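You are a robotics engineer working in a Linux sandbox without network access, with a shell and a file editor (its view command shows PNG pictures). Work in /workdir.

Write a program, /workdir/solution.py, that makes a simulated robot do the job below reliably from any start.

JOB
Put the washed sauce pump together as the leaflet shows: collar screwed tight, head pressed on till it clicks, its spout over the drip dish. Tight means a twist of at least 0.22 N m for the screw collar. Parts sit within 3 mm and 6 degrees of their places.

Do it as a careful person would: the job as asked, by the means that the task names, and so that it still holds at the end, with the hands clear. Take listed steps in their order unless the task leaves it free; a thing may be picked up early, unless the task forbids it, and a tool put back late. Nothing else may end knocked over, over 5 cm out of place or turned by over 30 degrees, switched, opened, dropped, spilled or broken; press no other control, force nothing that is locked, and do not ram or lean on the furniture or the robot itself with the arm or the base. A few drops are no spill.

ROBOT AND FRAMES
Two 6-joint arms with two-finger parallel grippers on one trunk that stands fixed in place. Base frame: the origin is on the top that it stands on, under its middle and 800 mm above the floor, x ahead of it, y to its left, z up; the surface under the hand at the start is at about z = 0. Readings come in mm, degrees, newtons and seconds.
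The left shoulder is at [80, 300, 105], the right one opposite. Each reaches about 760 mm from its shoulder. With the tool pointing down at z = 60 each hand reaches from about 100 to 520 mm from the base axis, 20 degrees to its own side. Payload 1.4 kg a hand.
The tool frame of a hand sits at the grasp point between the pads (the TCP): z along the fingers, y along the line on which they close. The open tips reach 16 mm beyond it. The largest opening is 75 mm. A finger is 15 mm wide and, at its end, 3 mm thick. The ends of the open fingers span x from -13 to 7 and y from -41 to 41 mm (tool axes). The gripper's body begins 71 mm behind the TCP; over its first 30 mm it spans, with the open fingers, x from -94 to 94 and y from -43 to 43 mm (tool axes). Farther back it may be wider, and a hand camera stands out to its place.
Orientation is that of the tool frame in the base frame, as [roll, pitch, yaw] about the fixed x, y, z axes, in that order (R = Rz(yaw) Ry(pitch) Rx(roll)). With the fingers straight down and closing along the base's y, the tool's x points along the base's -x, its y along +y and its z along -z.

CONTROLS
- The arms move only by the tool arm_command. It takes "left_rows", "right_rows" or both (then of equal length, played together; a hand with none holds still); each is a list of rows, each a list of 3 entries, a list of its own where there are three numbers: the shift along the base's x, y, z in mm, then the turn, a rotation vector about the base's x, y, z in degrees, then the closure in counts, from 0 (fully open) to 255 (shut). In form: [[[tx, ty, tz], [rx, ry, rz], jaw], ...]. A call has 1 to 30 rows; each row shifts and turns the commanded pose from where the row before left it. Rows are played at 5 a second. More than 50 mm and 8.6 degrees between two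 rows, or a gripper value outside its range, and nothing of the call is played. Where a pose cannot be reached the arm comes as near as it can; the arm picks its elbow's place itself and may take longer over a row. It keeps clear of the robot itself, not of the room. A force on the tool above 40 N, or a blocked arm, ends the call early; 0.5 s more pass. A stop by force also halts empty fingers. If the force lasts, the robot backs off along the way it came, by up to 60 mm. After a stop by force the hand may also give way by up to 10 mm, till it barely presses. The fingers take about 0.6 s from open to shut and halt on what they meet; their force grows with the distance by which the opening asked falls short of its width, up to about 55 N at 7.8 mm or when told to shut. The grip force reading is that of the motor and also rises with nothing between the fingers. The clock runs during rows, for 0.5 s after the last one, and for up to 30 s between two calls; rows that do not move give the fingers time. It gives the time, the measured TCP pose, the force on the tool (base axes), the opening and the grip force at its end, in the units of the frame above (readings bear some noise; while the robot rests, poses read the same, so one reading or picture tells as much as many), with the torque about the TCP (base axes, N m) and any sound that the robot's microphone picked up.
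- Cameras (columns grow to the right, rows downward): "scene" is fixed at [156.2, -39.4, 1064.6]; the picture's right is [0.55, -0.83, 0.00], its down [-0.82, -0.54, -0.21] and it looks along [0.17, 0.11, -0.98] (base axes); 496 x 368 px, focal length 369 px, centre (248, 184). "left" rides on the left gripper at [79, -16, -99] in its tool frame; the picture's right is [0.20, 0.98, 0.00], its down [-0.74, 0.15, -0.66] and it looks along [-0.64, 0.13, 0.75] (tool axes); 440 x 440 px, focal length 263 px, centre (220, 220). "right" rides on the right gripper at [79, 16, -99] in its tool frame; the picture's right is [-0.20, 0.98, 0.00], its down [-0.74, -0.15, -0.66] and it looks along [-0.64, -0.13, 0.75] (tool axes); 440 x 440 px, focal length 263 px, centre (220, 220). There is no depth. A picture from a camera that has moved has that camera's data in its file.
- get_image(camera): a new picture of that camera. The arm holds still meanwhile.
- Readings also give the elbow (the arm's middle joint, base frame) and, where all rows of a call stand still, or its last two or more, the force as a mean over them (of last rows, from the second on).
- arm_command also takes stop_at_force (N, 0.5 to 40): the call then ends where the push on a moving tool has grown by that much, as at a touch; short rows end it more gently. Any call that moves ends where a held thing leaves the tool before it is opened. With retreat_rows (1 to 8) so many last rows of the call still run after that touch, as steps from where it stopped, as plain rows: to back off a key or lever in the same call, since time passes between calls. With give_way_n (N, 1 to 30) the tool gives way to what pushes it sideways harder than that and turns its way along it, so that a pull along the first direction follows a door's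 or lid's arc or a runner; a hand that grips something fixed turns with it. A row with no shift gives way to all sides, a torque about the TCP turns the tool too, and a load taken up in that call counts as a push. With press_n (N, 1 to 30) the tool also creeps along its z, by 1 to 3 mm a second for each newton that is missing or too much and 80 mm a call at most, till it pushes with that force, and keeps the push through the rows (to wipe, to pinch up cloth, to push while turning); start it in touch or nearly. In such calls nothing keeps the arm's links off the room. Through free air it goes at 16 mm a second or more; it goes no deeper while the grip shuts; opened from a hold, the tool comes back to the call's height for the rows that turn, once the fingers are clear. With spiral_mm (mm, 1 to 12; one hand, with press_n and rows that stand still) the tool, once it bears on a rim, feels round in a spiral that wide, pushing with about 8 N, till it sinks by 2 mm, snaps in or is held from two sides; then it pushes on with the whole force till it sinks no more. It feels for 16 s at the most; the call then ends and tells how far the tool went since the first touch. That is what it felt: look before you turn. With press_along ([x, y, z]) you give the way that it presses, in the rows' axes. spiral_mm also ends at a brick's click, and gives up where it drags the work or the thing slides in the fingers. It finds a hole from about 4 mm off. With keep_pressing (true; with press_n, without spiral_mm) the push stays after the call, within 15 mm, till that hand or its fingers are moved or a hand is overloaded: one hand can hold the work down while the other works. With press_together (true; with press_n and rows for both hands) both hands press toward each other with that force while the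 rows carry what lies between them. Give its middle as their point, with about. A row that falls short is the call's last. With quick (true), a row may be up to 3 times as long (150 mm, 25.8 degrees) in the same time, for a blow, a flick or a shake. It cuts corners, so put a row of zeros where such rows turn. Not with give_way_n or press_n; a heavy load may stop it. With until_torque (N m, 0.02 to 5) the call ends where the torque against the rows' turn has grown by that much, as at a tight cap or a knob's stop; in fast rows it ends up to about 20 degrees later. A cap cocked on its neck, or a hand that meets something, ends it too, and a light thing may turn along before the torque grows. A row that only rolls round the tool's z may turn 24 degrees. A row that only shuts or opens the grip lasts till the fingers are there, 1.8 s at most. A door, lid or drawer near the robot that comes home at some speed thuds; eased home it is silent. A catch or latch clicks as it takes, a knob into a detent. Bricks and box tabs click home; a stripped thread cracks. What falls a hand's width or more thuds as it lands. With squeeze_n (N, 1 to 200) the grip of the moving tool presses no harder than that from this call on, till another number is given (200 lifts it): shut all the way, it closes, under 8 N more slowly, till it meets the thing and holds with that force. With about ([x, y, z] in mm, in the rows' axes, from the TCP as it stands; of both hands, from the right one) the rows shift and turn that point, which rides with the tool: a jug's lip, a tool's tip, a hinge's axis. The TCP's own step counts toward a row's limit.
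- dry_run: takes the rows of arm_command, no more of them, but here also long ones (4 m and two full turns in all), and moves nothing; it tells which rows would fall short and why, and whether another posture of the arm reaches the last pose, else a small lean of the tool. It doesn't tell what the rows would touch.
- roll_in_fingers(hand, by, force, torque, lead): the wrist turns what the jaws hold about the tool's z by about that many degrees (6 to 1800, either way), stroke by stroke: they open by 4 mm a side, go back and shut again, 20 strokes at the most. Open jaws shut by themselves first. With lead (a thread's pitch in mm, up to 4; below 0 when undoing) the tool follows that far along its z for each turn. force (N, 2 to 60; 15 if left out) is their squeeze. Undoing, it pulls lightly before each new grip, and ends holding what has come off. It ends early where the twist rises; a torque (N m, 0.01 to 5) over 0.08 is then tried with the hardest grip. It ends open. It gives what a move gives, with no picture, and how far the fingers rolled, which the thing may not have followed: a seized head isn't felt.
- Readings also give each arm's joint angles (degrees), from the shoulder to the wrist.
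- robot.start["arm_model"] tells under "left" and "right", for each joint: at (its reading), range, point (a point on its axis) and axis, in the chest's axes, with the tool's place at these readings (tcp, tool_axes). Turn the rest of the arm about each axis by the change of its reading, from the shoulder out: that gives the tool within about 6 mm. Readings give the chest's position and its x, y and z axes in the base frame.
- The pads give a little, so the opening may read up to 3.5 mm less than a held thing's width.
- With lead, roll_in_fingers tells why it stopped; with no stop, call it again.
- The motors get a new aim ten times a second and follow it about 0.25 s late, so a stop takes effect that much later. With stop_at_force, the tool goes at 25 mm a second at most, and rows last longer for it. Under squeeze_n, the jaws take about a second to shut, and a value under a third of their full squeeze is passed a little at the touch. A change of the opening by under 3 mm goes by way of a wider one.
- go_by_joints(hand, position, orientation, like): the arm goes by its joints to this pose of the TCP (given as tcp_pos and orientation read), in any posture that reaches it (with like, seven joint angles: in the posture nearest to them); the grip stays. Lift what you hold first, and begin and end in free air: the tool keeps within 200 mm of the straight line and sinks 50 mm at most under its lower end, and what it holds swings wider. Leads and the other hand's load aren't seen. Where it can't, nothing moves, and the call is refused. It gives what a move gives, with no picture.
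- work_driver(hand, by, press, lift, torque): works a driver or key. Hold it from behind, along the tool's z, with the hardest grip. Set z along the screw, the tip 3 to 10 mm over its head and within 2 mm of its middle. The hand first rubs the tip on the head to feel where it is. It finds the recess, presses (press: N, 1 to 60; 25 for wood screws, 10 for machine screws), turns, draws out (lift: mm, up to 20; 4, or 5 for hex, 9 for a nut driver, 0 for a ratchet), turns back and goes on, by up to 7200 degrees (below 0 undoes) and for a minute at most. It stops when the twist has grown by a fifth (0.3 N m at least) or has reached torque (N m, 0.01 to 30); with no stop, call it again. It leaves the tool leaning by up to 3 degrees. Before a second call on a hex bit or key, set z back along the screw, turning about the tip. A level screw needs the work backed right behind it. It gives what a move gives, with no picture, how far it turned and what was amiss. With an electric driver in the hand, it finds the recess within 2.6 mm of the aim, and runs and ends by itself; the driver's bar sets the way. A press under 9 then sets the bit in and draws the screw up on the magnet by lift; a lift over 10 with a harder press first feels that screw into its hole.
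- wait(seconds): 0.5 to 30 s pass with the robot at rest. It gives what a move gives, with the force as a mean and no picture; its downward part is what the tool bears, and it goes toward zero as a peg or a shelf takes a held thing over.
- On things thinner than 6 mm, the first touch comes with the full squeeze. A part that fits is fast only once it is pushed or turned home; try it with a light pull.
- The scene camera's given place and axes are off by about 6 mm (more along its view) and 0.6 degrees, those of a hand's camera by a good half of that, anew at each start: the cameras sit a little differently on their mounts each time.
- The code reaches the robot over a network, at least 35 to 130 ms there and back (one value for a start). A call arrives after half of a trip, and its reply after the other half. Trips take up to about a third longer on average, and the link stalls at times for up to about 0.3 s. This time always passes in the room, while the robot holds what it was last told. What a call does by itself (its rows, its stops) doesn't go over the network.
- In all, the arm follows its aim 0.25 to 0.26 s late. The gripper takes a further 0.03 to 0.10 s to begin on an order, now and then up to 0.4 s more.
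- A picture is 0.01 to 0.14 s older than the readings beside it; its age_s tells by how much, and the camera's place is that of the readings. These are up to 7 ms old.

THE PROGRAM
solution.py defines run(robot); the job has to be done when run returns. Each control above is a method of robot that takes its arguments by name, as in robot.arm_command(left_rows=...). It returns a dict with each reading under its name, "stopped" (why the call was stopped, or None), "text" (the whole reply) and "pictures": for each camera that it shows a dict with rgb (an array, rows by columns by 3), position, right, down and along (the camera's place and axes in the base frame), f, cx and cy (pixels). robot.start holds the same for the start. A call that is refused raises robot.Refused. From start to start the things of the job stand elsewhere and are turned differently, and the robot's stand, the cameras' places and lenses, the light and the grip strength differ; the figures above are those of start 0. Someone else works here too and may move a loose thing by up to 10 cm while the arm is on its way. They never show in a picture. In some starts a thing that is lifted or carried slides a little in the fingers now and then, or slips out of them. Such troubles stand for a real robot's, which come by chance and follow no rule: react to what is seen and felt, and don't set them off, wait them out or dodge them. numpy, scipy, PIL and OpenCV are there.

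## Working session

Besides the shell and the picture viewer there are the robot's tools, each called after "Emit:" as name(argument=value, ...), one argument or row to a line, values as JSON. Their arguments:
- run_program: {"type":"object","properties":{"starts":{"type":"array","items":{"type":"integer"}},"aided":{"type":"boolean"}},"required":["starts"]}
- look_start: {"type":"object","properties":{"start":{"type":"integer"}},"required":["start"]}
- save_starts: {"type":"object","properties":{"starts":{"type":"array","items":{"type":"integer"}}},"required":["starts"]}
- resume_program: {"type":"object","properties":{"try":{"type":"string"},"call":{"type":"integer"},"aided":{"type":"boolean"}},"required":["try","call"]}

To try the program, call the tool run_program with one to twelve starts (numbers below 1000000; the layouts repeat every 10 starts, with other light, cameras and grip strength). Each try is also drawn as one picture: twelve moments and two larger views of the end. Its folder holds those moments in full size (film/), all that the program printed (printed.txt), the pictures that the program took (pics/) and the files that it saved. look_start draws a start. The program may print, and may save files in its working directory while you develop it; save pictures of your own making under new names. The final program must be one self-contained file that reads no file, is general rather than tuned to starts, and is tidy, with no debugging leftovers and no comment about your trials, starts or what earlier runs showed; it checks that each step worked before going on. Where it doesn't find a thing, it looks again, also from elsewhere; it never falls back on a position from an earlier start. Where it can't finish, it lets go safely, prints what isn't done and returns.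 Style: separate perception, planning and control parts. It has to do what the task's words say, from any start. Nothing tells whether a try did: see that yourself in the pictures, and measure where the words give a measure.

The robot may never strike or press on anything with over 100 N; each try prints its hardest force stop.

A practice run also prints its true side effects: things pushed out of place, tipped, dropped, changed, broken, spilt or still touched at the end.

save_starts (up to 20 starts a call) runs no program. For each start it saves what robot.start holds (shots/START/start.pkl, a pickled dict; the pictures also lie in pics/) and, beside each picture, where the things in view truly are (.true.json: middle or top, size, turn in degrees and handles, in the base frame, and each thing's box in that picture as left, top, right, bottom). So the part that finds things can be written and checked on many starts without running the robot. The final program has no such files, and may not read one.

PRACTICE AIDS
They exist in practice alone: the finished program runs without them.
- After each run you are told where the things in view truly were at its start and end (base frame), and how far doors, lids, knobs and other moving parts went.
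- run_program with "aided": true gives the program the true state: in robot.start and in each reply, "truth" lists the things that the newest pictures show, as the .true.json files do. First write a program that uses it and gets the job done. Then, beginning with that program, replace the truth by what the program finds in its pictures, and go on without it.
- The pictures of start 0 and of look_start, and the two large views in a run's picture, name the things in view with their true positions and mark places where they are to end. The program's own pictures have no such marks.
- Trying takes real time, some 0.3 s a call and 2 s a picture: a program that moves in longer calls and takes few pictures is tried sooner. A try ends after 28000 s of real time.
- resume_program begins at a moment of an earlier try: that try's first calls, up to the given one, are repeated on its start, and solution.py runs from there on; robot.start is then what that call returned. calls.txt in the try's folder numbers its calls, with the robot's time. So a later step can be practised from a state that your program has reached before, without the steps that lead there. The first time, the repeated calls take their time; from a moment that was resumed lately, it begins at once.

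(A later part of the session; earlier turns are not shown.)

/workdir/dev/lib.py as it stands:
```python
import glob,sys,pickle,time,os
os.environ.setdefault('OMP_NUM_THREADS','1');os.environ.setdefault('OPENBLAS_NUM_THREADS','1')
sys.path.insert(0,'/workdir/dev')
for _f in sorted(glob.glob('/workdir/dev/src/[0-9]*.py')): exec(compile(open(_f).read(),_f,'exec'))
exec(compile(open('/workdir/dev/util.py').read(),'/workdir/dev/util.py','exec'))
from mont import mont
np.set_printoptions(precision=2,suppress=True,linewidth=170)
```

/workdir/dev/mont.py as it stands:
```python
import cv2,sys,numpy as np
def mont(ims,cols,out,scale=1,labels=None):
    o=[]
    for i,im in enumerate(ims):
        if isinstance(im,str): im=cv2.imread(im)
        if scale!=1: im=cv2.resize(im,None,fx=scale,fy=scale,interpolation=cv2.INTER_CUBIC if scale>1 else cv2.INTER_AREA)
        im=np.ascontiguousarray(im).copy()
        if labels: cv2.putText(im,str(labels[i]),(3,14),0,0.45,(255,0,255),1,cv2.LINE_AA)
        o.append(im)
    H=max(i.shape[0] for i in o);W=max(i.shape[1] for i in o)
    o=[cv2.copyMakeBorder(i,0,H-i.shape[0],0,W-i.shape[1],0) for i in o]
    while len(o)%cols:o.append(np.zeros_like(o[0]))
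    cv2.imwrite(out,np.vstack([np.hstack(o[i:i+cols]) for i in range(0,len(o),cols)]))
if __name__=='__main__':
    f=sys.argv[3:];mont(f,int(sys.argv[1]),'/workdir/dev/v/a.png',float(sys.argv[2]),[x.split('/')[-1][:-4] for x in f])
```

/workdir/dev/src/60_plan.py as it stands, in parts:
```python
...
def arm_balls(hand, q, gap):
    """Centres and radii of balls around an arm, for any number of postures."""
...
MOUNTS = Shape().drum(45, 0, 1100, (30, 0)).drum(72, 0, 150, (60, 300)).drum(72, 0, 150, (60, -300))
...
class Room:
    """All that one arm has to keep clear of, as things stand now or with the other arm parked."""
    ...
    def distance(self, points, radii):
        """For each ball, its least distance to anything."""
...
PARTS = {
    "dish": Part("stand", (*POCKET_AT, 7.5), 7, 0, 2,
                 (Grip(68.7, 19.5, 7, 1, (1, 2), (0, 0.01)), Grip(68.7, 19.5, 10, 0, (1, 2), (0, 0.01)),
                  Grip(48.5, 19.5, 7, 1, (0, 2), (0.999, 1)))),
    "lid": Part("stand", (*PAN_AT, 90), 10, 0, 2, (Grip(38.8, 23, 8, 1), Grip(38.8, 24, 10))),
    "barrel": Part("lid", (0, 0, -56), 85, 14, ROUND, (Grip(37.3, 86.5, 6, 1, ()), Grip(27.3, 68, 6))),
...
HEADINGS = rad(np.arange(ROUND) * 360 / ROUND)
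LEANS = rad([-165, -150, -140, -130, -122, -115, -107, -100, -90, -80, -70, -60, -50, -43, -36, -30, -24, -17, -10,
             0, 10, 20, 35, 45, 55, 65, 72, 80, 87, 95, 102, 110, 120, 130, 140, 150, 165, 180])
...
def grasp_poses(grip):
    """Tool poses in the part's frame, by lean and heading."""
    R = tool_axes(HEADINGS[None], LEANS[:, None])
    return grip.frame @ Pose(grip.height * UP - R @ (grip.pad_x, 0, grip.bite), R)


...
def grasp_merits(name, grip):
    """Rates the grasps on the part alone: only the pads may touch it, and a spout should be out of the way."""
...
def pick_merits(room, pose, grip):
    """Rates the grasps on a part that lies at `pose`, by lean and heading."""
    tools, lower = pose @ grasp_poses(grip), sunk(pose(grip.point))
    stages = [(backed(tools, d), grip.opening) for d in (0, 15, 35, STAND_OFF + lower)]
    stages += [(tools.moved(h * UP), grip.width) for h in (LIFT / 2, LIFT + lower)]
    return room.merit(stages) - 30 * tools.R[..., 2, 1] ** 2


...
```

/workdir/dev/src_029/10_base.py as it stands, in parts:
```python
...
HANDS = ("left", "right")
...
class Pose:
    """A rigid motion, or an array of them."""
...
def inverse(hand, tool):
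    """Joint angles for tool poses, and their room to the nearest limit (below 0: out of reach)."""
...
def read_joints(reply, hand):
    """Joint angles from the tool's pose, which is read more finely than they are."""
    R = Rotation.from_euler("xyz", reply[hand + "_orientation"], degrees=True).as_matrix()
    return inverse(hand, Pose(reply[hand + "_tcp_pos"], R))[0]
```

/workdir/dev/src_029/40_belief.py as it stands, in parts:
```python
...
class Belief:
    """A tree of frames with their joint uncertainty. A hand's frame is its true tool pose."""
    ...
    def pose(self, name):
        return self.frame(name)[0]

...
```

```bash
cd /workdir; sed -n '/^277  675  -> plan_transfer/,/^330 /p' runs/031_start115/trace.txt | cut -c1-190 | grep -v "^.\{9\} *\(align\|sink\) " | head -90; echo ......; sed -n '/^515 /,/^538 /p' runs/031_start115/trace.txt | cut -c1-190 | tail -62
```

```text
277  675  -> plan_transfer [left m10.4 w18 b10 lean-50,None] 0.3s
277  675  take spring left m10.4 w18 b10 lean-50
278  683   . r 25 at (254.3 -398.2 296.4) lag (1.8 1.6 2.1) (0.1 -0.1 -0.2) F (1.4 -0.9 0.6) T (0.00 -0.02 -0.03) gap 74.8 0.1   
279  686   . l 14 at (306.3 246.7 121.3) lag (0.6 0.3 0.9) (-0.1 0.2 -0.2) F (1.3 0.7 1.1) T (0.00 0.04 -0.02) gap 40.8 0.0   
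280  686   look l head:0.80/20 spri:NO
280  686   shows spring True
281  690   . l 14 at (329.2 255.3 99.1) lag (-0.4 0.3 -0.1) (-0.2 -0.1 0.0) F (0.0 -0.4 -0.5) T (0.02 0.06 0.01) gap 40.8 0.0   
282  690   look l spri:0.69/159
283  693   . l 10 at (344.6 261.1 84.9) lag (-1.0 -0.3 0.8) (0.1 -0.1 -0.2) F (0.3 -0.2 -1.4) T (-0.02 0.00 -0.02) gap 40.8 0.0   
284  694   . l 5 at (344.6 261.3 84.9) lag (-1.0 -0.1 0.8) (0.0 -0.1 -0.1) F (0.2 -0.1 0.0) T (-0.02 0.02 0.00) gap 17.9 51.0   
284  694  lift spring 45.00
285  697   . l 11 at (345.3 260.4 127.3) lag (-0.2 -1.0 -1.7) (0.1 0.1 -0.0) F (0.5 0.0 -1.3) T (0.02 -0.01 0.03) gap 17.9 51.2   
285  697  -> lift None spring 
286  697  look l spri:0.80/128
286  697  insert spring
286  697   bring spring barrel (0.0 0.0 20.0)(0.0 0.0)0 68 53 36
287  702    . l 17 at (336.6 -180.7 228.8) lag (2.0 0.6 1.4) (-0.2 0.1 0.6) F (-2.0 5.1 -3.9) T (0.00 -0.01 0.01) gap 17.9 50.6   
287  702   -> bring None spring@(-0.6 2.3 88.2)(-0.1 -0.2)1 
287  702   post_observer spring@(-0.6 2.3 88.2)(-0.1 -0.2)1 68 53
287  702    plan_view right spring . . .
288  704    . r 8 at (263.1 -287.1 257.2) lag (-0.1 1.0 1.4) (-0.1 0.2 -0.6) F (-0.2 -0.7 0.6) T (0.00 0.02 -0.01) gap 74.8 0.1   
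288  704   -> post_observer [left,right] spring@(-0.6 2.3 88.4)(-0.1 -0.2)1 
289  704   look l lid:0.81/108 barr:0.91/68 spri:0.67/127
290  704   look r boar:0.68/57 stan:0.85/94 lid:0.67/127 barr:0.76/67 pist:NO spri:NO
290  704   enter spring@(-0.9 3.7 88.7)(0.4 0.0)1 68 53 [left,right]
291  707     . l 12 at (335.4 -180.9 214.6) lag (0.9 -0.7 -0.8) (0.1 -0.0 0.0) F (0.6 -1.4 0.9) T (0.01 -0.01 -0.02) gap 17.9 50.5   
292  707     UPSET spring (-1.1 0.1 3.5) (-0.1 -1.0 0.0)
292  707     look l stan:NO lid:0.81/118 barr:0.93/61 spri:0.77/134~(-1.6 0.1 4.5 0.7)
293  707     look r boar:0.70/57 stan:0.84/93 lid:0.70/124 barr:0.73/52 pist:NO spri:NO
294  711     . l 11 at (333.5 -175.9 218.8) lag (0.4 0.5 1.3) (-0.2 -0.0 0.0) F (4.7 -7.5 5.2) T (0.08 0.05 0.00) gap 17.9 50.5   
295  714     . l 11 at (332.0 -176.7 215.5) lag (-1.1 -0.3 -1.9) (0.1 0.2 -0.0) F (-0.3 -0.8 0.1) T (-0.04 0.00 0.00) gap 17.9 51.1   
296  716     . l 11 at (332.6 -175.5 220.0) lag (-0.5 0.9 2.5) (-0.1 0.0 0.0) F (-1.1 1.7 -1.2) T (0.00 -0.02 0.02) gap 17.9 51.0   
296  716    -> align None spring@(-1.0 -0.4 77.5)(-0.0 -0.1)0 
297  719     . l 12 at (332.9 -176.9 208.5) lag (-0.2 -1.3 6.0) (-0.8 -0.4 -0.1) F (-0.7 2.7 -2.1) T (-0.03 -0.02 0.03) gap 17.9 50.8   
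298  721     . l 6 at (333.1 -177.5 208.1) lag (-0.1 -2.7 7.1) (-1.1 -0.6 -0.2) F (-2.6 3.0 -1.7) T (-0.03 -0.01 -0.01) gap 17.9 50.9   
299  723     . l 6 at (334.1 -177.5 208.2) lag (0.9 -3.9 8.5) (-1.5 -0.8 -0.2) F (1.0 -0.4 0.9) T (0.02 0.00 0.00) gap 17.9 50.8   
299  723    -> sink False spring@(2.7 1.2 66.2)(0.6 -1.5)-0 
300  725    . l 9 at (333.4 -177.5 214.1) lag (0.3 -1.1 -3.3) (0.2 0.2 -0.1) F (2.5 -4.5 1.9) T (0.05 0.00 0.04) gap 17.9 50.3   
301  725    look l lid:0.85/124 barr:0.89/53 spri:0.65/134
302  725    look r boar:0.77/57 stan:0.84/93 lid:0.67/126 barr:0.71/51 spri:NO
303  729     . l 11 at (333.1 -176.3 217.6) lag (-0.4 -0.3 0.3) (0.1 -0.1 -0.1) F (-0.1 1.1 -1.0) T (0.01 0.00 0.02) gap 17.9 51.2   
304  729     look l lid:0.90/120 barr:0.96/68 spri:0.77/136
305  729     look r boar:0.74/57 stan:0.85/93 lid:0.65/127 barr:0.77/60 spri:NO
306  732     . l 11 at (334.8 -175.0 218.0) lag (1.3 0.9 0.6) (-0.1 0.1 0.2) F (1.3 -3.3 2.2) T (-0.03 -0.01 0.08) gap 17.9 50.5   
307  735     . l 11 at (333.8 -176.6 215.3) lag (0.4 -0.7 -2.0) (0.1 0.2 0.0) F (-0.6 0.3 0.1) T (-0.01 -0.01 -0.01) gap 17.9 50.0   
307  735    -> align None spring@(0.7 0.2 73.0)(-0.2 0.1)0 
308  738     . l 11 at (333.6 -177.1 208.4) lag (0.2 -2.1 6.1) (-1.0 -0.5 -0.1) F (-0.4 -0.2 1.4) T (0.03 0.00 -0.01) gap 17.9 50.5   
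309  740     . l 6 at (334.5 -177.2 207.9) lag (1.2 -3.4 6.9) (-1.2 -0.7 -0.2) F (-1.1 3.3 -1.1) T (-0.03 -0.02 0.00) gap 17.9 50.8   
310  741     . l 6 at (333.8 -177.4 208.4) lag (1.2 -4.8 8.7) (-1.7 -0.8 -0.3) F (2.5 -2.5 3.2) T (0.05 -0.01 0.00) gap 17.9 50.5   
310  741    -> sink False spring@(3.1 0.6 66.7)(0.7 -1.8)-0 
311  744    . l 9 at (332.4 -176.7 216.6) lag (-1.1 -0.7 -0.7) (0.1 0.0 -0.1) F (1.4 -0.9 1.0) T (0.04 0.02 0.03) gap 17.9 50.5   
312  744    look l lid:0.89/123 barr:0.95/61 spri:0.74/136
313  744    look r boar:0.68/57 stan:0.82/93 lid:0.67/126 barr:0.57/54 spri:NO
314  747     . l 11 at (332.4 -176.7 215.9) lag (-1.0 -0.8 -1.4) (0.0 0.0 -0.1) F (1.7 -3.2 1.8) T (0.01 0.01 -0.06) gap 17.9 50.9   
315  747     look l stan:NO lid:0.89/123 barr:0.90/60 spri:0.75/135
316  747     look r boar:0.72/57 stan:0.83/93 lid:0.67/126 barr:0.59/54 spri:NO
317  751     . l 11 at (334.1 -176.1 218.5) lag (0.8 -0.3 1.1) (-0.1 -0.1 0.0) F (-4.0 5.1 -3.8) T (-0.03 -0.05 0.00) gap 17.9 50.8   
318  753     . l 11 at (333.9 -176.2 216.0) lag (0.5 -0.4 -1.4) (0.2 0.1 0.2) F (-4.9 6.8 -5.5) T (-0.07 -0.08 -0.06) gap 17.9 50.6   
318  753    -> align None spring@(0.4 0.5 73.6)(-0.1 0.2)0 
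319  756     . l 11 at (334.8 -175.7 208.0) lag (1.6 -0.8 5.5) (-0.9 -0.5 0.1) F (-1.1 0.1 -0.3) T (0.00 0.00 0.02) gap 17.9 50.9   
320  758     . l 6 at (333.8 -176.2 207.7) lag (1.5 -1.7 6.6) (-0.9 -0.7 0.0) F (-2.2 2.0 -1.3) T (-0.02 0.02 -0.01) gap 17.9 51.1   
321  760     . l 6 at (334.0 -176.6 207.8) lag (2.1 -2.9 8.1) (-1.6 -1.1 -0.0) F (0.5 -0.4 0.9) T (0.00 0.01 0.03) gap 17.9 51.1   
321  760    -> sink False spring@(2.6 1.2 66.1)(1.0 -1.7)-0 
322  762    . l 9 at (334.8 -175.1 213.4) lag (1.5 0.7 -4.0) (0.3 0.2 0.1) F (4.6 -8.0 4.9) T (0.07 0.05 -0.09) gap 17.9 51.2   
323  762    look l lid:0.90/125 barr:0.92/53 spri:0.71/136
324  762    look r boar:0.70/57 stan:0.82/93 lid:0.66/126 barr:NO spri:NO
325  766     . l 11 at (334.2 -177.9 214.6) lag (0.6 -0.3 -2.4) (0.2 0.1 0.1) F (1.1 -2.0 0.9) T (0.03 -0.01 0.01) gap 17.9 50.4   
326  766     UPSET stand (-0.8 -0.4 0.0) (0.0 0.1 -0.1)
326  766     look l stan:NO lid:0.91/121 barr:0.90/60 spri:0.73/134
327  766     look r boar:0.70/57 stan:0.84/93~(1.1 0.6 -0.1 0.3) lid:0.66/125 barr:NO spri:NO
328  769     . l 11 at (333.2 -177.3 220.9) lag (-0.1 0.4 3.7) (-0.1 -0.1 -0.1) F (-1.1 1.2 -0.4) T (-0.03 -0.01 0.00) gap 17.9 50.8   
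329  772     . l 11 at (332.4 -178.8 218.3) lag (-1.0 -1.1 1.2) (-0.1 -0.1 -0.1) F (4.6 -7.1 4.9) T (0.05 0.06 -0.01) gap 17.9 50.8   
330  775     . l 11 at (334.1 -177.6 220.1) lag (0.7 0.1 3.0) (-0.2 -0.1 -0.1) F (-2.1 1.3 -2.2) T (0.04 -0.03 0.03) gap 17.9 51.0   
......
515 1093     . l 11 at (332.0 -174.9 216.6) lag (0.5 0.2 -1.2) (0.1 0.0 0.1) F (1.7 -1.6 1.5) T (0.07 0.02 0.03) gap 17.0 47.8   
516 1093     look l lid:0.90/123 barr:0.85/54 spri:0.64/123
517 1093     look r boar:0.66/56 stan:0.85/92 lid:0.67/126 barr:NO spri:NO
518 1097     . l 11 at (330.4 -174.4 218.9) lag (-1.1 0.6 1.0) (-0.1 -0.1 -0.1) F (-0.2 1.4 -0.3) T (-0.01 -0.06 0.00) gap 17.0 47.3   
519 1099     . l 11 at (331.1 -175.6 222.4) lag (-0.5 -0.6 4.5) (-0.4 -0.3 0.0) F (0.7 -0.5 1.0) T (-0.01 0.02 0.02) gap 17.0 47.8   
519 1099    -> align None spring@(0.6 -0.4 79.8)(0.2 -0.4)0 
519 1099    sink spring@(0.6 -0.4 79.8)(0.2 -0.4)0 60 64
520 1102     . l 12 at (331.8 -177.0 210.9) lag (0.5 -2.9 7.9) (-1.3 -0.7 -0.1) F (-0.7 0.1 0.6) T (-0.01 0.00 -0.05) gap 17.0 47.0   
521 1104     . l 6 at (333.0 -175.2 211.0) lag (1.9 -2.8 9.1) (-1.6 -0.8 0.1) F (1.4 -4.9 2.8) T (-0.04 -0.01 0.06) gap 17.0 47.7   
522 1106     . l 6 at (331.4 -176.4 210.6) lag (1.3 -4.4 10.1) (-1.6 -0.9 -0.1) F (-2.1 3.4 -1.7) T (-0.06 0.03 -0.02) gap 17.0 47.7   
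522 1106    -> sink False spring@(2.9 0.3 68.5)(0.8 -1.7)-0 
523 1108    . l 9 at (331.2 -175.1 221.5) lag (-0.3 -0.1 3.6) (-0.4 -0.1 -0.1) F (-0.3 -0.3 0.5) T (-0.04 0.02 0.03) gap 17.0 47.7   
524 1108    look l lid:0.86/118 barr:0.90/68 spri:0.66/123
525 1108    look r boar:0.58/57 stan:0.86/92 lid:0.67/126 barr:NO spri:NO
525 1108    align spring@(0.5 -6.1 78.8)(0.1 -0.4)-0 75.00 [left,right]
526 1112     . l 11 at (337.2 -174.5 218.8) lag (0.5 0.1 0.9) (-0.0 0.0 0.1) F (3.3 -5.4 3.7) T (0.08 0.06 0.10) gap 17.0 47.7   
527 1112     look l stan:NO lid:0.89/119 barr:0.86/63 spri:0.65/124
528 1112     UPSET spring (5.0 -0.1 7.3) (0.2 2.6 0.1)
528 1112     look r stan:0.85/91 lid:0.67/125 barr:NO spri:NO
529 1115     . l 11 at (335.0 -171.6 225.3) lag (-0.2 -0.4 -1.0) (0.0 -0.0 -0.3) F (-1.2 3.1 -2.4) T (0.02 0.00 0.02) gap 17.0 47.8   
530 1118     . l 11 at (335.0 -170.7 227.1) lag (-0.1 0.5 0.9) (-0.1 -0.1 -0.1) F (-1.1 2.3 -2.3) T (0.02 -0.01 -0.01) gap 17.0 47.5   
530 1118    -> align None spring@(-0.5 -0.0 75.9)(0.1 -0.1)-0 
530 1118    sink spring@(-0.5 -0.0 75.9)(0.1 -0.1)-0 60 64
531 1121     . l 11 at (334.7 -171.5 213.1) lag (-0.4 -1.4 1.7) (-0.4 -0.2 -0.1) F (5.2 -5.5 4.6) T (0.08 0.02 -0.08) gap 17.0 47.2   
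531 1121    -> sink True spring@(1.5 -0.3 62.1)(0.2 -0.4)-0 
531 1121   -> enter None spring@(1.5 -0.3 62.1)(0.2 -0.4)-0 
531 1121   sink spring@(-1.0 2.3 62.1)(0.2 -0.4)-0 53 55.50 4
532 1123    . l 7 at (336.3 -173.5 212.1) lag (3.8 -1.0 8.0) (-1.1 -0.9 0.2) F (-2.7 2.6 -2.0) T (0.03 -0.03 0.06) gap 17.0 47.9   
533 1125    . l 6 at (333.1 -173.6 212.1) lag (3.0 -1.6 9.3) (-1.4 -1.1 0.2) F (-0.2 1.9 -0.4) T (-0.02 -0.01 -0.04) gap 17.0 47.7   
534 1126    . l 6 at (333.3 -174.1 212.2) lag (3.5 -2.6 10.5) (-1.7 -1.4 0.2) F (-0.5 1.5 -0.9) T (-0.03 -0.04 0.00) gap 17.0 47.3   
534 1126   -> sink False spring@(2.5 1.7 61.9)(1.2 -1.8)0 
535 1126   look l lid:0.82/125 barr:0.81/48 spri:0.77/93~(-2.2 -0.0 -1.2 1.0)
536 1126   look r stan:0.86/92 lid:0.68/124 barr:NO spri:NO
536 1126   release spring@(2.5 3.7 64.9)(1.6 -2.5)-0
537 1129    . l 6 at (333.3 -172.0 207.5) lag (1.7 -1.0 5.4) (-0.8 -0.7 0.2) F (0.7 -0.2 -0.3) T (-0.03 -0.02 -0.02) gap 41.0 0.1   
538 1133    . l 14 at (320.4 -146.8 222.0) lag (-1.6 0.6 -7.8) (0.8 0.7 -0.2) F (0.9 0.0 0.2) T (0.00 0.01 -0.03) gap 41.0 0.1   
```

```bash
cd /workdir/dev; cat ov.py | head -20; R=../runs/031_start115; python3 - <<'EOF'
import cv2,glob
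from mont import mont
R='/workdir/runs/031_start115/';I=[];L=[]
for n in (282,286,292,304,293,305,516,517,527,528,535,536):
    for sub in ('raw','ov'):
        f=glob.glob(R+sub+'/%03d_*.[pj][np]g'%n)[0];im=cv2.imread(f);k=im.shape[0]/440
        b=(150,60,290,240) if 'left' in f else (150,20,290,200)
        im=im[int(b[1]*k):int(b[3]*k),int(b[0]*k):int(b[2]*k)];I.append(cv2.resize(im,(266,342),interpolation=cv2.INTER_CUBIC));L.append(f.split('/')[-1][:5])
mont(I,6,'/workdir/dev/v/a.png',1,L)
EOF
```

```text
import cv2,sys,glob
from mont import mont
# ov.py RUN cols scale x0,y0,x1,y1 n n n
r=sys.argv[1];x0,y0,x1,y1=map(int,sys.argv[4].split(','))
f=[glob.glob('/workdir/runs/%s/ov/%03d_*.jpg'%(r,int(n)))[0] for n in sys.argv[5:]]
mont([cv2.imread(x)[y0:y1,x0:x1] for x in f],int(sys.argv[2]),'/workdir/dev/v/a.png',float(sys.argv[3]),[x.split('/')[-1][:-4] for x in f])
```

View /workdir/dev/v/a.png

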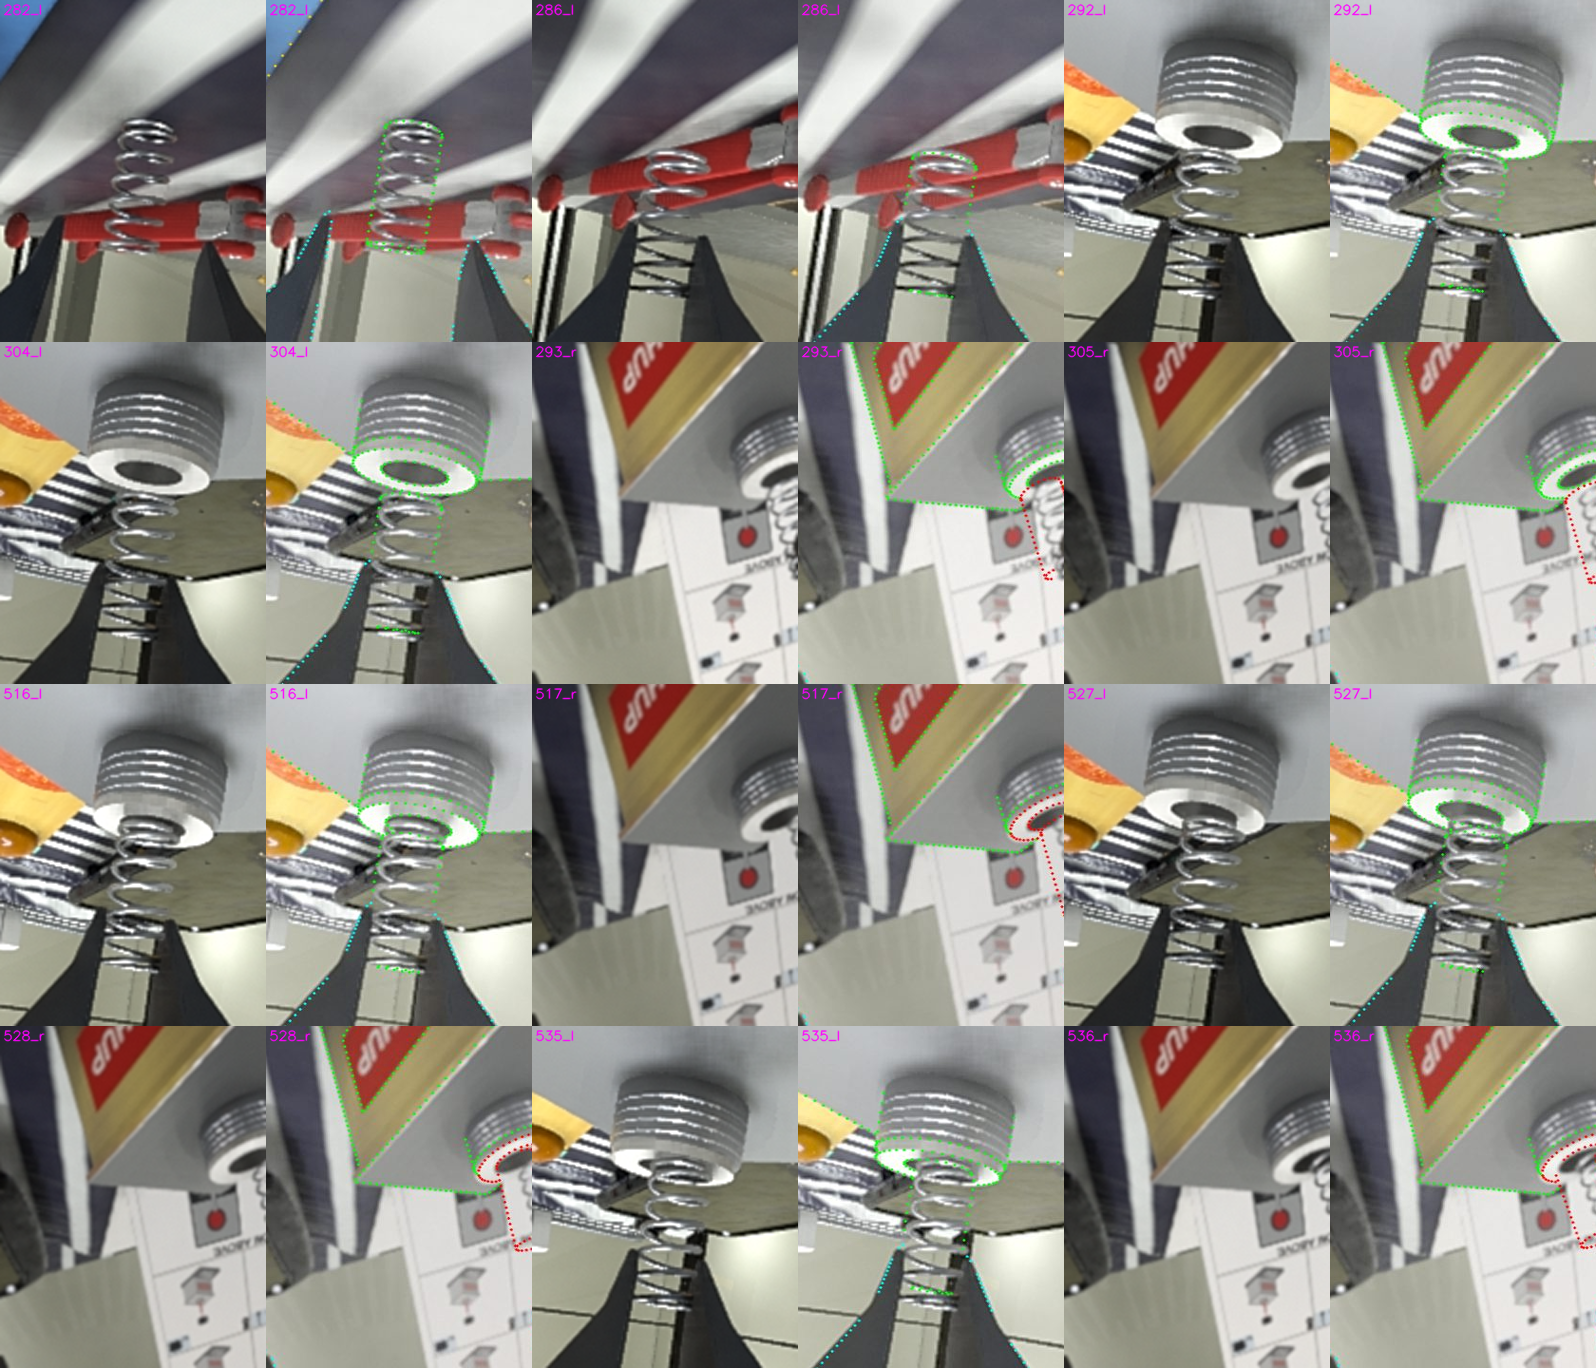

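```bash
cd /workdir; for f in runs/0{16,22,27,28,31}_start*/trace.txt; do r=${f#runs/}; s=$(sed -n '/ fit spring/,/ fit piston/p' $f); echo "${r%/*} pecks $(echo "$s" | grep -c 'sink spring.* 60 64') end $(echo "$s" | grep -A8 'sink spring.* 53 55' | grep -o -- '-> sink.*' | tail -1 | sed 's/-> sink //; s/spring@//; s/)(.*//') $(echo "$s" | sed -n '/lift spring/,$p' | grep -o 'UPSET spring ([^)]*)' | sed 's/UPSET spring//' | head -3| tr '\n' ' ') own:$(echo "$s" | sed -n '/lift spring/,$p' | grep -o 'spri:[0-9NO.]*' | sed 's/spri://; s/^0//' | head -7 | tr '\n' ' ')"; done | sed 's/_start/:/'
```

```text
016:50 pecks 1 end True (-1.1 -1.9 53.9  own:.67 .70 .86 .73 NO 
016:51 pecks 1 end True (0.4 0.5 52.5  own:.67 .84 .72 .74 .76 .77 .66 
016:52 pecks 2 end True (-0.6 0.3 53.3  (4.0 0.1 7.0)  own:.84 .67 NO .74 NO .74 NO 
016:53 pecks 1 end True (-0.4 0.3 52.1  own:.84 .76 NO .80 NO 
016:54 pecks 1 end True (-0.1 -0.6 51.9  own:.90 .74 NO .72 NO .75 
016:55 pecks 2 end True (-0.1 0.5 53.1  own:.83 .73 NO .68 NO .70 NO 
016:56 pecks 1 end True (-0.3 1.1 52.9  own:.84 .74 NO .82 NO 
016:57 pecks 1 end True (0.5 -0.5 53.3  own:.87 .67 NO .74 NO 
016:58 pecks 1 end True (0.0 0.4 53.8  own:.75 .76 NO .74 NO .71 
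016:59 pecks 1 end True (1.1 0.2 53.8  own:.81 .84 NO .82 NO .84 
022:60 pecks 1 end True (0.6 -0.8 51.3  (5.9 -0.1 6.9)  own:.67 .69 .68 .65 .66 .66 
022:63 pecks 1 end True (0.9 0.4 52.3  own:.83 .84 NO .86 NO 
022:64 pecks 1 end True (-0.1 -0.6 52.9  own:.91 .82 NO .75 NO .76 
022:65 pecks 1 end True (0.2 0.9 51.7  (-1.9 0.1 3.5)  own:.84 .67 NO .85 NO NO 
027:80 pecks 1 end True (-0.1 0.1 53.4  own:.71 .71 NO .66 NO 
027:81 pecks 1 end True (0.1 -0.3 52.1  own:.73 .76 NO .74 NO .70 
027:82 pecks 1 end True (0.5 -0.8 52.6  own:.72 .61 NO .63 NO .74 
027:83 pecks 1 end True (-0.4 1.1 52.9  own:.73 .74 NO .81 NO .74 
027:84 pecks 1 end True (-0.2 0.5 52.6  own:.93 .68 NO .68 NO .71 
027:85 pecks 1 end True (0.9 0.3 53.5  own:.81 .66 NO .67 NO 
027:86 pecks 1 end True (-0.1 0.2 52.3  (2.7 0.1 5.0)  own:.88 .73 NO .73 .77 .60 
027:87 pecks 1 end True (0.8 -0.2 53.0  own:.94 .82 NO .81 NO .78 
027:88 pecks 1 end True (0.3 0.2 53.5  own:.53 .72 NO .72 NO .81 NO 
027:89 pecks 1 end True (1.1 -0.0 54.0  own:.81 .69 NO .71 NO .68 
028:90 pecks 1 end True (-0.6 0.1 51.0  (3.8 -0.1 4.2)  own:.59 .60 NO .61 .82 
028:91 pecks 1 end True (-0.5 -1.1 52.8  own:.77 .79 NO .78 NO 
028:92 pecks 1 end True (-0.6 0.3 52.8  own:.84 .59 NO .68 NO 
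028:93 pecks 1 end True (0.1 0.0 54.7  own:.86 .82 .83 .82 NO 
028:94 pecks 1 end True (-0.1 -0.2 52.8  own:.90 .71 NO .78 NO .72 
028:95 pecks 1 end True (0.6 0.8 52.2  own:.75 .72 NO .70 NO 
028:96 pecks 2 end True (0.0 -0.3 53.5  (3.2 0.1 6.8)  own:.79 .72 NO .66 NO .66 NO 
028:97 pecks 2 end True (0.5 0.3 52.5  own:.97 .81 .65 .84 NO .82 NO 
028:98 pecks 1 end True (-0.3 0.3 50.7  own:.62 .72 NO .69 NO .63 NO 
028:99 pecks 1 end True (0.2 0.7 52.9  own:.87 .80 NO .78 NO .75 
031:110 pecks 2 end True (0.1 -0.7 53.2  own:.69 .78 .70 .77 .75 NO .73 
031:111 pecks 1 end True (-0.1 -0.7 53.5  own:.67 .65 NO .75 NO 
031:112 pecks 1 end True (-1.1 0.7 52.6  own:.90 .82 .74 .82 NO 
031:113 pecks 1 end True (0.0 0.2 52.5  own:.80 .76 NO .68 NO 
031:114 pecks 0 end   own:
031:115 pecks 21 end False (2.5 1.7 61.9  (-1.1 0.1 3.5)  (5.0 -0.1 7.3)  own:.80 .67 NO .77 NO .65 NO 
031:116 pecks 1 end True (0.7 0.4 52.8  (0.9 -0.1 1.4)  own:.75 .71 .64 .72 NO 
031:117 pecks 1 end True (-0.3 0.4 53.2  own:.71 .85 .64 .83 NO 
031:118 pecks 1 end False (-0.1 1.5 56.5  own:.67 .69 .57 .59 .83 NO .83 
031:119 pecks 1 end True (-0.1 -0.1 52.8  own:.90 .70 .63 .71 NO .66 
```

```bash
cd /workdir; for f in runs/0{27,28,31}_start*/trace.txt; do r=${f#runs/}; o="${r%/*}"; for p in dish lid barrel piston collar head; do s=$(sed -n "/insert $p/,/release $p/p" $f); o="$o $p:$(echo "$s" | grep -c "align $p")/$(echo "$s" | grep -c "UPSET $p")"; done; echo $o; done | sed 's/_start/:/'; sed -n '/insert head/,/press_head/p' runs/031_start111/trace.txt | grep -v "^.\{9\} *\. " | cut -c1-170 | head -40
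```

```text
027:80 dish:1/0 lid:1/0 barrel:1/0 piston:1/0 collar:1/0 head:1/0
027:81 dish:1/0 lid:1/0 barrel:1/0 piston:1/0 collar:1/0 head:1/5
027:82 dish:1/0 lid:1/0 barrel:1/0 piston:1/0 collar:1/0 head:1/0
027:83 dish:1/1 lid:1/0 barrel:1/0 piston:1/0 collar:1/1 head:3/4
027:84 dish:1/0 lid:1/0 barrel:1/0 piston:1/0 collar:2/0 head:3/0
027:85 dish:1/0 lid:2/5 barrel:1/1 piston:1/0 collar:1/1 head:1/0
027:86 dish:1/1 lid:1/0 barrel:1/0 piston:2/1 collar:1/1 head:1/2
027:87 dish:1/1 lid:1/0 barrel:1/0 piston:1/0 collar:1/1 head:1/0
027:88 dish:1/1 lid:1/1 barrel:1/0 piston:1/1 collar:1/0 head:1/1
027:89 dish:1/0 lid:1/1 barrel:1/0 piston:1/0 collar:1/0 head:1/0
028:90 dish:1/0 lid:1/0 barrel:1/0 piston:1/0 collar:1/0 head:2/1
028:91 dish:1/0 lid:1/0 barrel:1/0 piston:1/0 collar:1/0 head:1/1
028:92 dish:1/0 lid:1/0 barrel:1/2 piston:1/0 collar:1/0 head:1/0
028:93 dish:1/0 lid:1/0 barrel:1/0 piston:1/0 collar:1/1 head:1/0
028:94 dish:1/0 lid:1/0 barrel:1/1 piston:1/0 collar:1/0 head:1/0
028:95 dish:1/0 lid:1/0 barrel:1/0 piston:1/0 collar:1/0 head:1/0
028:96 dish:1/0 lid:1/0 barrel:1/2 piston:1/0 collar:1/0 head:2/0
028:97 dish:1/0 lid:1/0 barrel:1/0 piston:1/0 collar:1/0 head:1/0
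028:98 dish:1/0 lid:1/1 barrel:1/0 piston:1/0 collar:1/0 head:1/0
028:99 dish:1/1 lid:1/0 barrel:1/0 piston:1/0 collar:1/0 head:1/0
031:110 dish:1/0 lid:1/1 barrel:1/0 piston:1/0 collar:0/0 head:0/0
031:111 dish:1/0 lid:1/0 barrel:1/1 piston:1/0 collar:1/0 head:1/3
031:112 dish:1/0 lid:1/0 barrel:1/0 piston:1/0 collar:1/1 head:1/0
031:113 dish:1/0 lid:1/0 barrel:1/3 piston:0/0 collar:0/0 head:0/0
031:114 dish:0/0 lid:0/0 barrel:0/0 piston:0/0 collar:0/0 head:0/0
031:115 dish:2/0 lid:1/0 barrel:2/1 piston:2/0 collar:0/0 head:0/0
031:116 dish:1/0 lid:1/0 barrel:1/0 piston:0/0 collar:0/0 head:0/0
031:117 dish:1/0 lid:1/0 barrel:2/2 piston:2/0 collar:0/0 head:0/0
031:118 dish:2/0 lid:1/0 barrel:1/0 piston:2/1 collar:0/0 head:0/0
031:119 dish:1/0 lid:1/0 barrel:1/0 piston:1/0 collar:1/0 head:1/0
337  736  insert head
337  736   bring head stand (0.0 32.0 152.0)(0.0 0.0)0 13 0 1
338  744   -> bring None head@(-1.3 2.2 33.7)(0.2 0.1)-1 
338  744   post_observer head@(-1.3 2.2 33.7)(0.2 0.1)-1 13 0
338  744    plan_view left head . . .
339  747   -> post_observer [right,left] head@(-1.3 2.2 33.6)(0.2 0.1)-1 
340  747   look r boar:0.77/167 lid:0.72/40 head:NO coll:0.77/73
340  747   UPSET head (-0.5 -1.4 -1.1) (2.9 0.4 -0.8)
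341  747   UPSET head (2.2 -0.0 -0.9) (0.1 2.5 -0.1)
341  747   look l lid:0.79/34 head:0.73/44~(1.0 -0.2 -2.1 2.9) pist:NO coll:0.74/66
341  747   enter head@(-1.1 -0.6 35.3)(-4.3 -1.9)-2 13 0 [right,left]
341  747    align head@(-1.1 -0.6 35.3)(-4.3 -1.9)-2 20.00 [right,left]
343  751     look r boar:0.78/152 lid:0.80/40 head:0.70/104~(-0.7 0.3 1.7 2.9) pist:0.79/38 coll:0.69/85
344  751     look l lid:0.88/33 head:0.62/45 pist:NO coll:0.64/66
346  757    -> align None head@(0.4 -0.0 19.9)(0.1 0.0)0 
346  757    sink head@(0.4 -0.0 19.9)(0.1 0.0)0 5 9
347  760    -> sink True head@(1.1 0.6 8.6)(0.3 -0.5)0 
347  760   -> enter None head@(1.1 0.6 8.6)(0.3 -0.5)0 
347  760   press_head head@(1.1 0.6 8.6)(0.3 -0.5)0 [right,left]
```

```bash
cd /workdir/dev; cat > p114.py <<'EOF'
from lib import *
def load(run,n):
    d=pickle.load(open(glob.glob(f'/workdir/runs/{run}/ov/{n:03d}_*.pkl')[0],'rb'));B=Belief(d['joints'],Pose());d.pop('seen');vars(B).update(d)
    B.value={k:Pose(*v) if isinstance(v,tuple) else v for k,v in B.value.items()};m=max(s.stop for s in B.slot.values());B.P=np.eye(m)*1e-6;return B
def tape(run):
    T=[];f=open(f'/workdir/runs/{run}/tape.pkl','rb')
    while True:
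        try:T.append(pickle.load(f))
        except EOFError:return T
if __name__=='__main__':
  T=tape('031_start114');B=load('031_start114',99)
  print(B.pose('dish').p,B.pose('dish').axis,np.degrees(B.pose('dish').yaw))
  for n in (100,107,114,121,128,135):
    r=T[n][2];q=read_joints(r,'right');ql=read_joints(r,'left');pts,rad_=arm_balls('right',q,75)
    d=MOUNTS.distance(pts)-rad_;c,rr=arm_balls('left',ql,75);dd=cdist(pts,c)-rad_[:,None]-rr
    i=d.argmin();print(n,r['right_tcp_pos'],r['right_orientation'],'mount',d.min().round(1),i,pts[i],'arm',dd.min().round(1),np.unravel_index(dd.argmin(),dd.shape))
  rooms={h:Room(B,h,['dish'],parked=True) for h in HANDS};p=B.pose('dish')
  for g in PARTS['dish'].grips:
    for h in HANDS:
        m=pick_merits(rooms[h],p,g)+grasp_merits('dish',g);t=p@grasp_poses(g)
        for i,j in np.argwhere(np.isfinite(m)):
            pts,r=arm_balls(h,inverse(h,t[i,j])[0],75);d=MOUNTS.distance(pts)-r
            print(h,g.width,g.bite,round(np.degrees(LEANS[i])),round(np.degrees(HEADINGS[j])),m[i,j].round(1),'mount',d.min().round(1),d.argmin())
EOF
python3 p114.py; python3 mont.py 3 1 ../runs/031_start114/raw/097_right.png ../runs/031_start114/raw/099_right.png ../runs/031_start114/film/11_*.png; grep -l "would meet" ../runs/*/trace.txt
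```

```text
[129.28 179.51   0.76] [-0.08  0.01  1.  ] 64.83569573752709
100 [130.2, 188.9, 36.9] [-175.2, 26.0, -23.9] mount -7.1 30 [119.23 229.67 146.71] arm 84.3 (np.int64(53), np.int64(43))
107 [128.6, 190.0, 38.4] [-175.5, 26.7, -24.4] mount -7.8 30 [119.32 230.76 148.37] arm 83.0 (np.int64(53), np.int64(43))
114 [127.9, 190.7, 38.5] [-175.9, 27.3, -25.3] mount -7.8 30 [120.47 231.7  148.52] arm 83.1 (np.int64(53), np.int64(43))
121 [128.6, 189.3, 39.5] [-176.6, 26.5, -25.5] mount -8.2 30 [120.21 232.02 148.79] arm 82.0 (np.int64(53), np.int64(43))
128 [127.6, 189.6, 43.2] [-176.4, 26.2, -25.3] mount -9.3 30 [118.47 232.24 152.46] arm 77.9 (np.int64(53), np.int64(43))
135 [127.3, 190.6, 47.3] [-176.5, 26.0, -25.0] mount -9.8 30 [117.64 233.5  156.42] arm 73.6 (np.int64(53), np.int64(43))
right 68.7 7 -30 90 -2.6 mount -1.8 46
right 68.7 10 -30 90 -3.1 mount -1.0 46
../runs/031_start114/trace.txt
```

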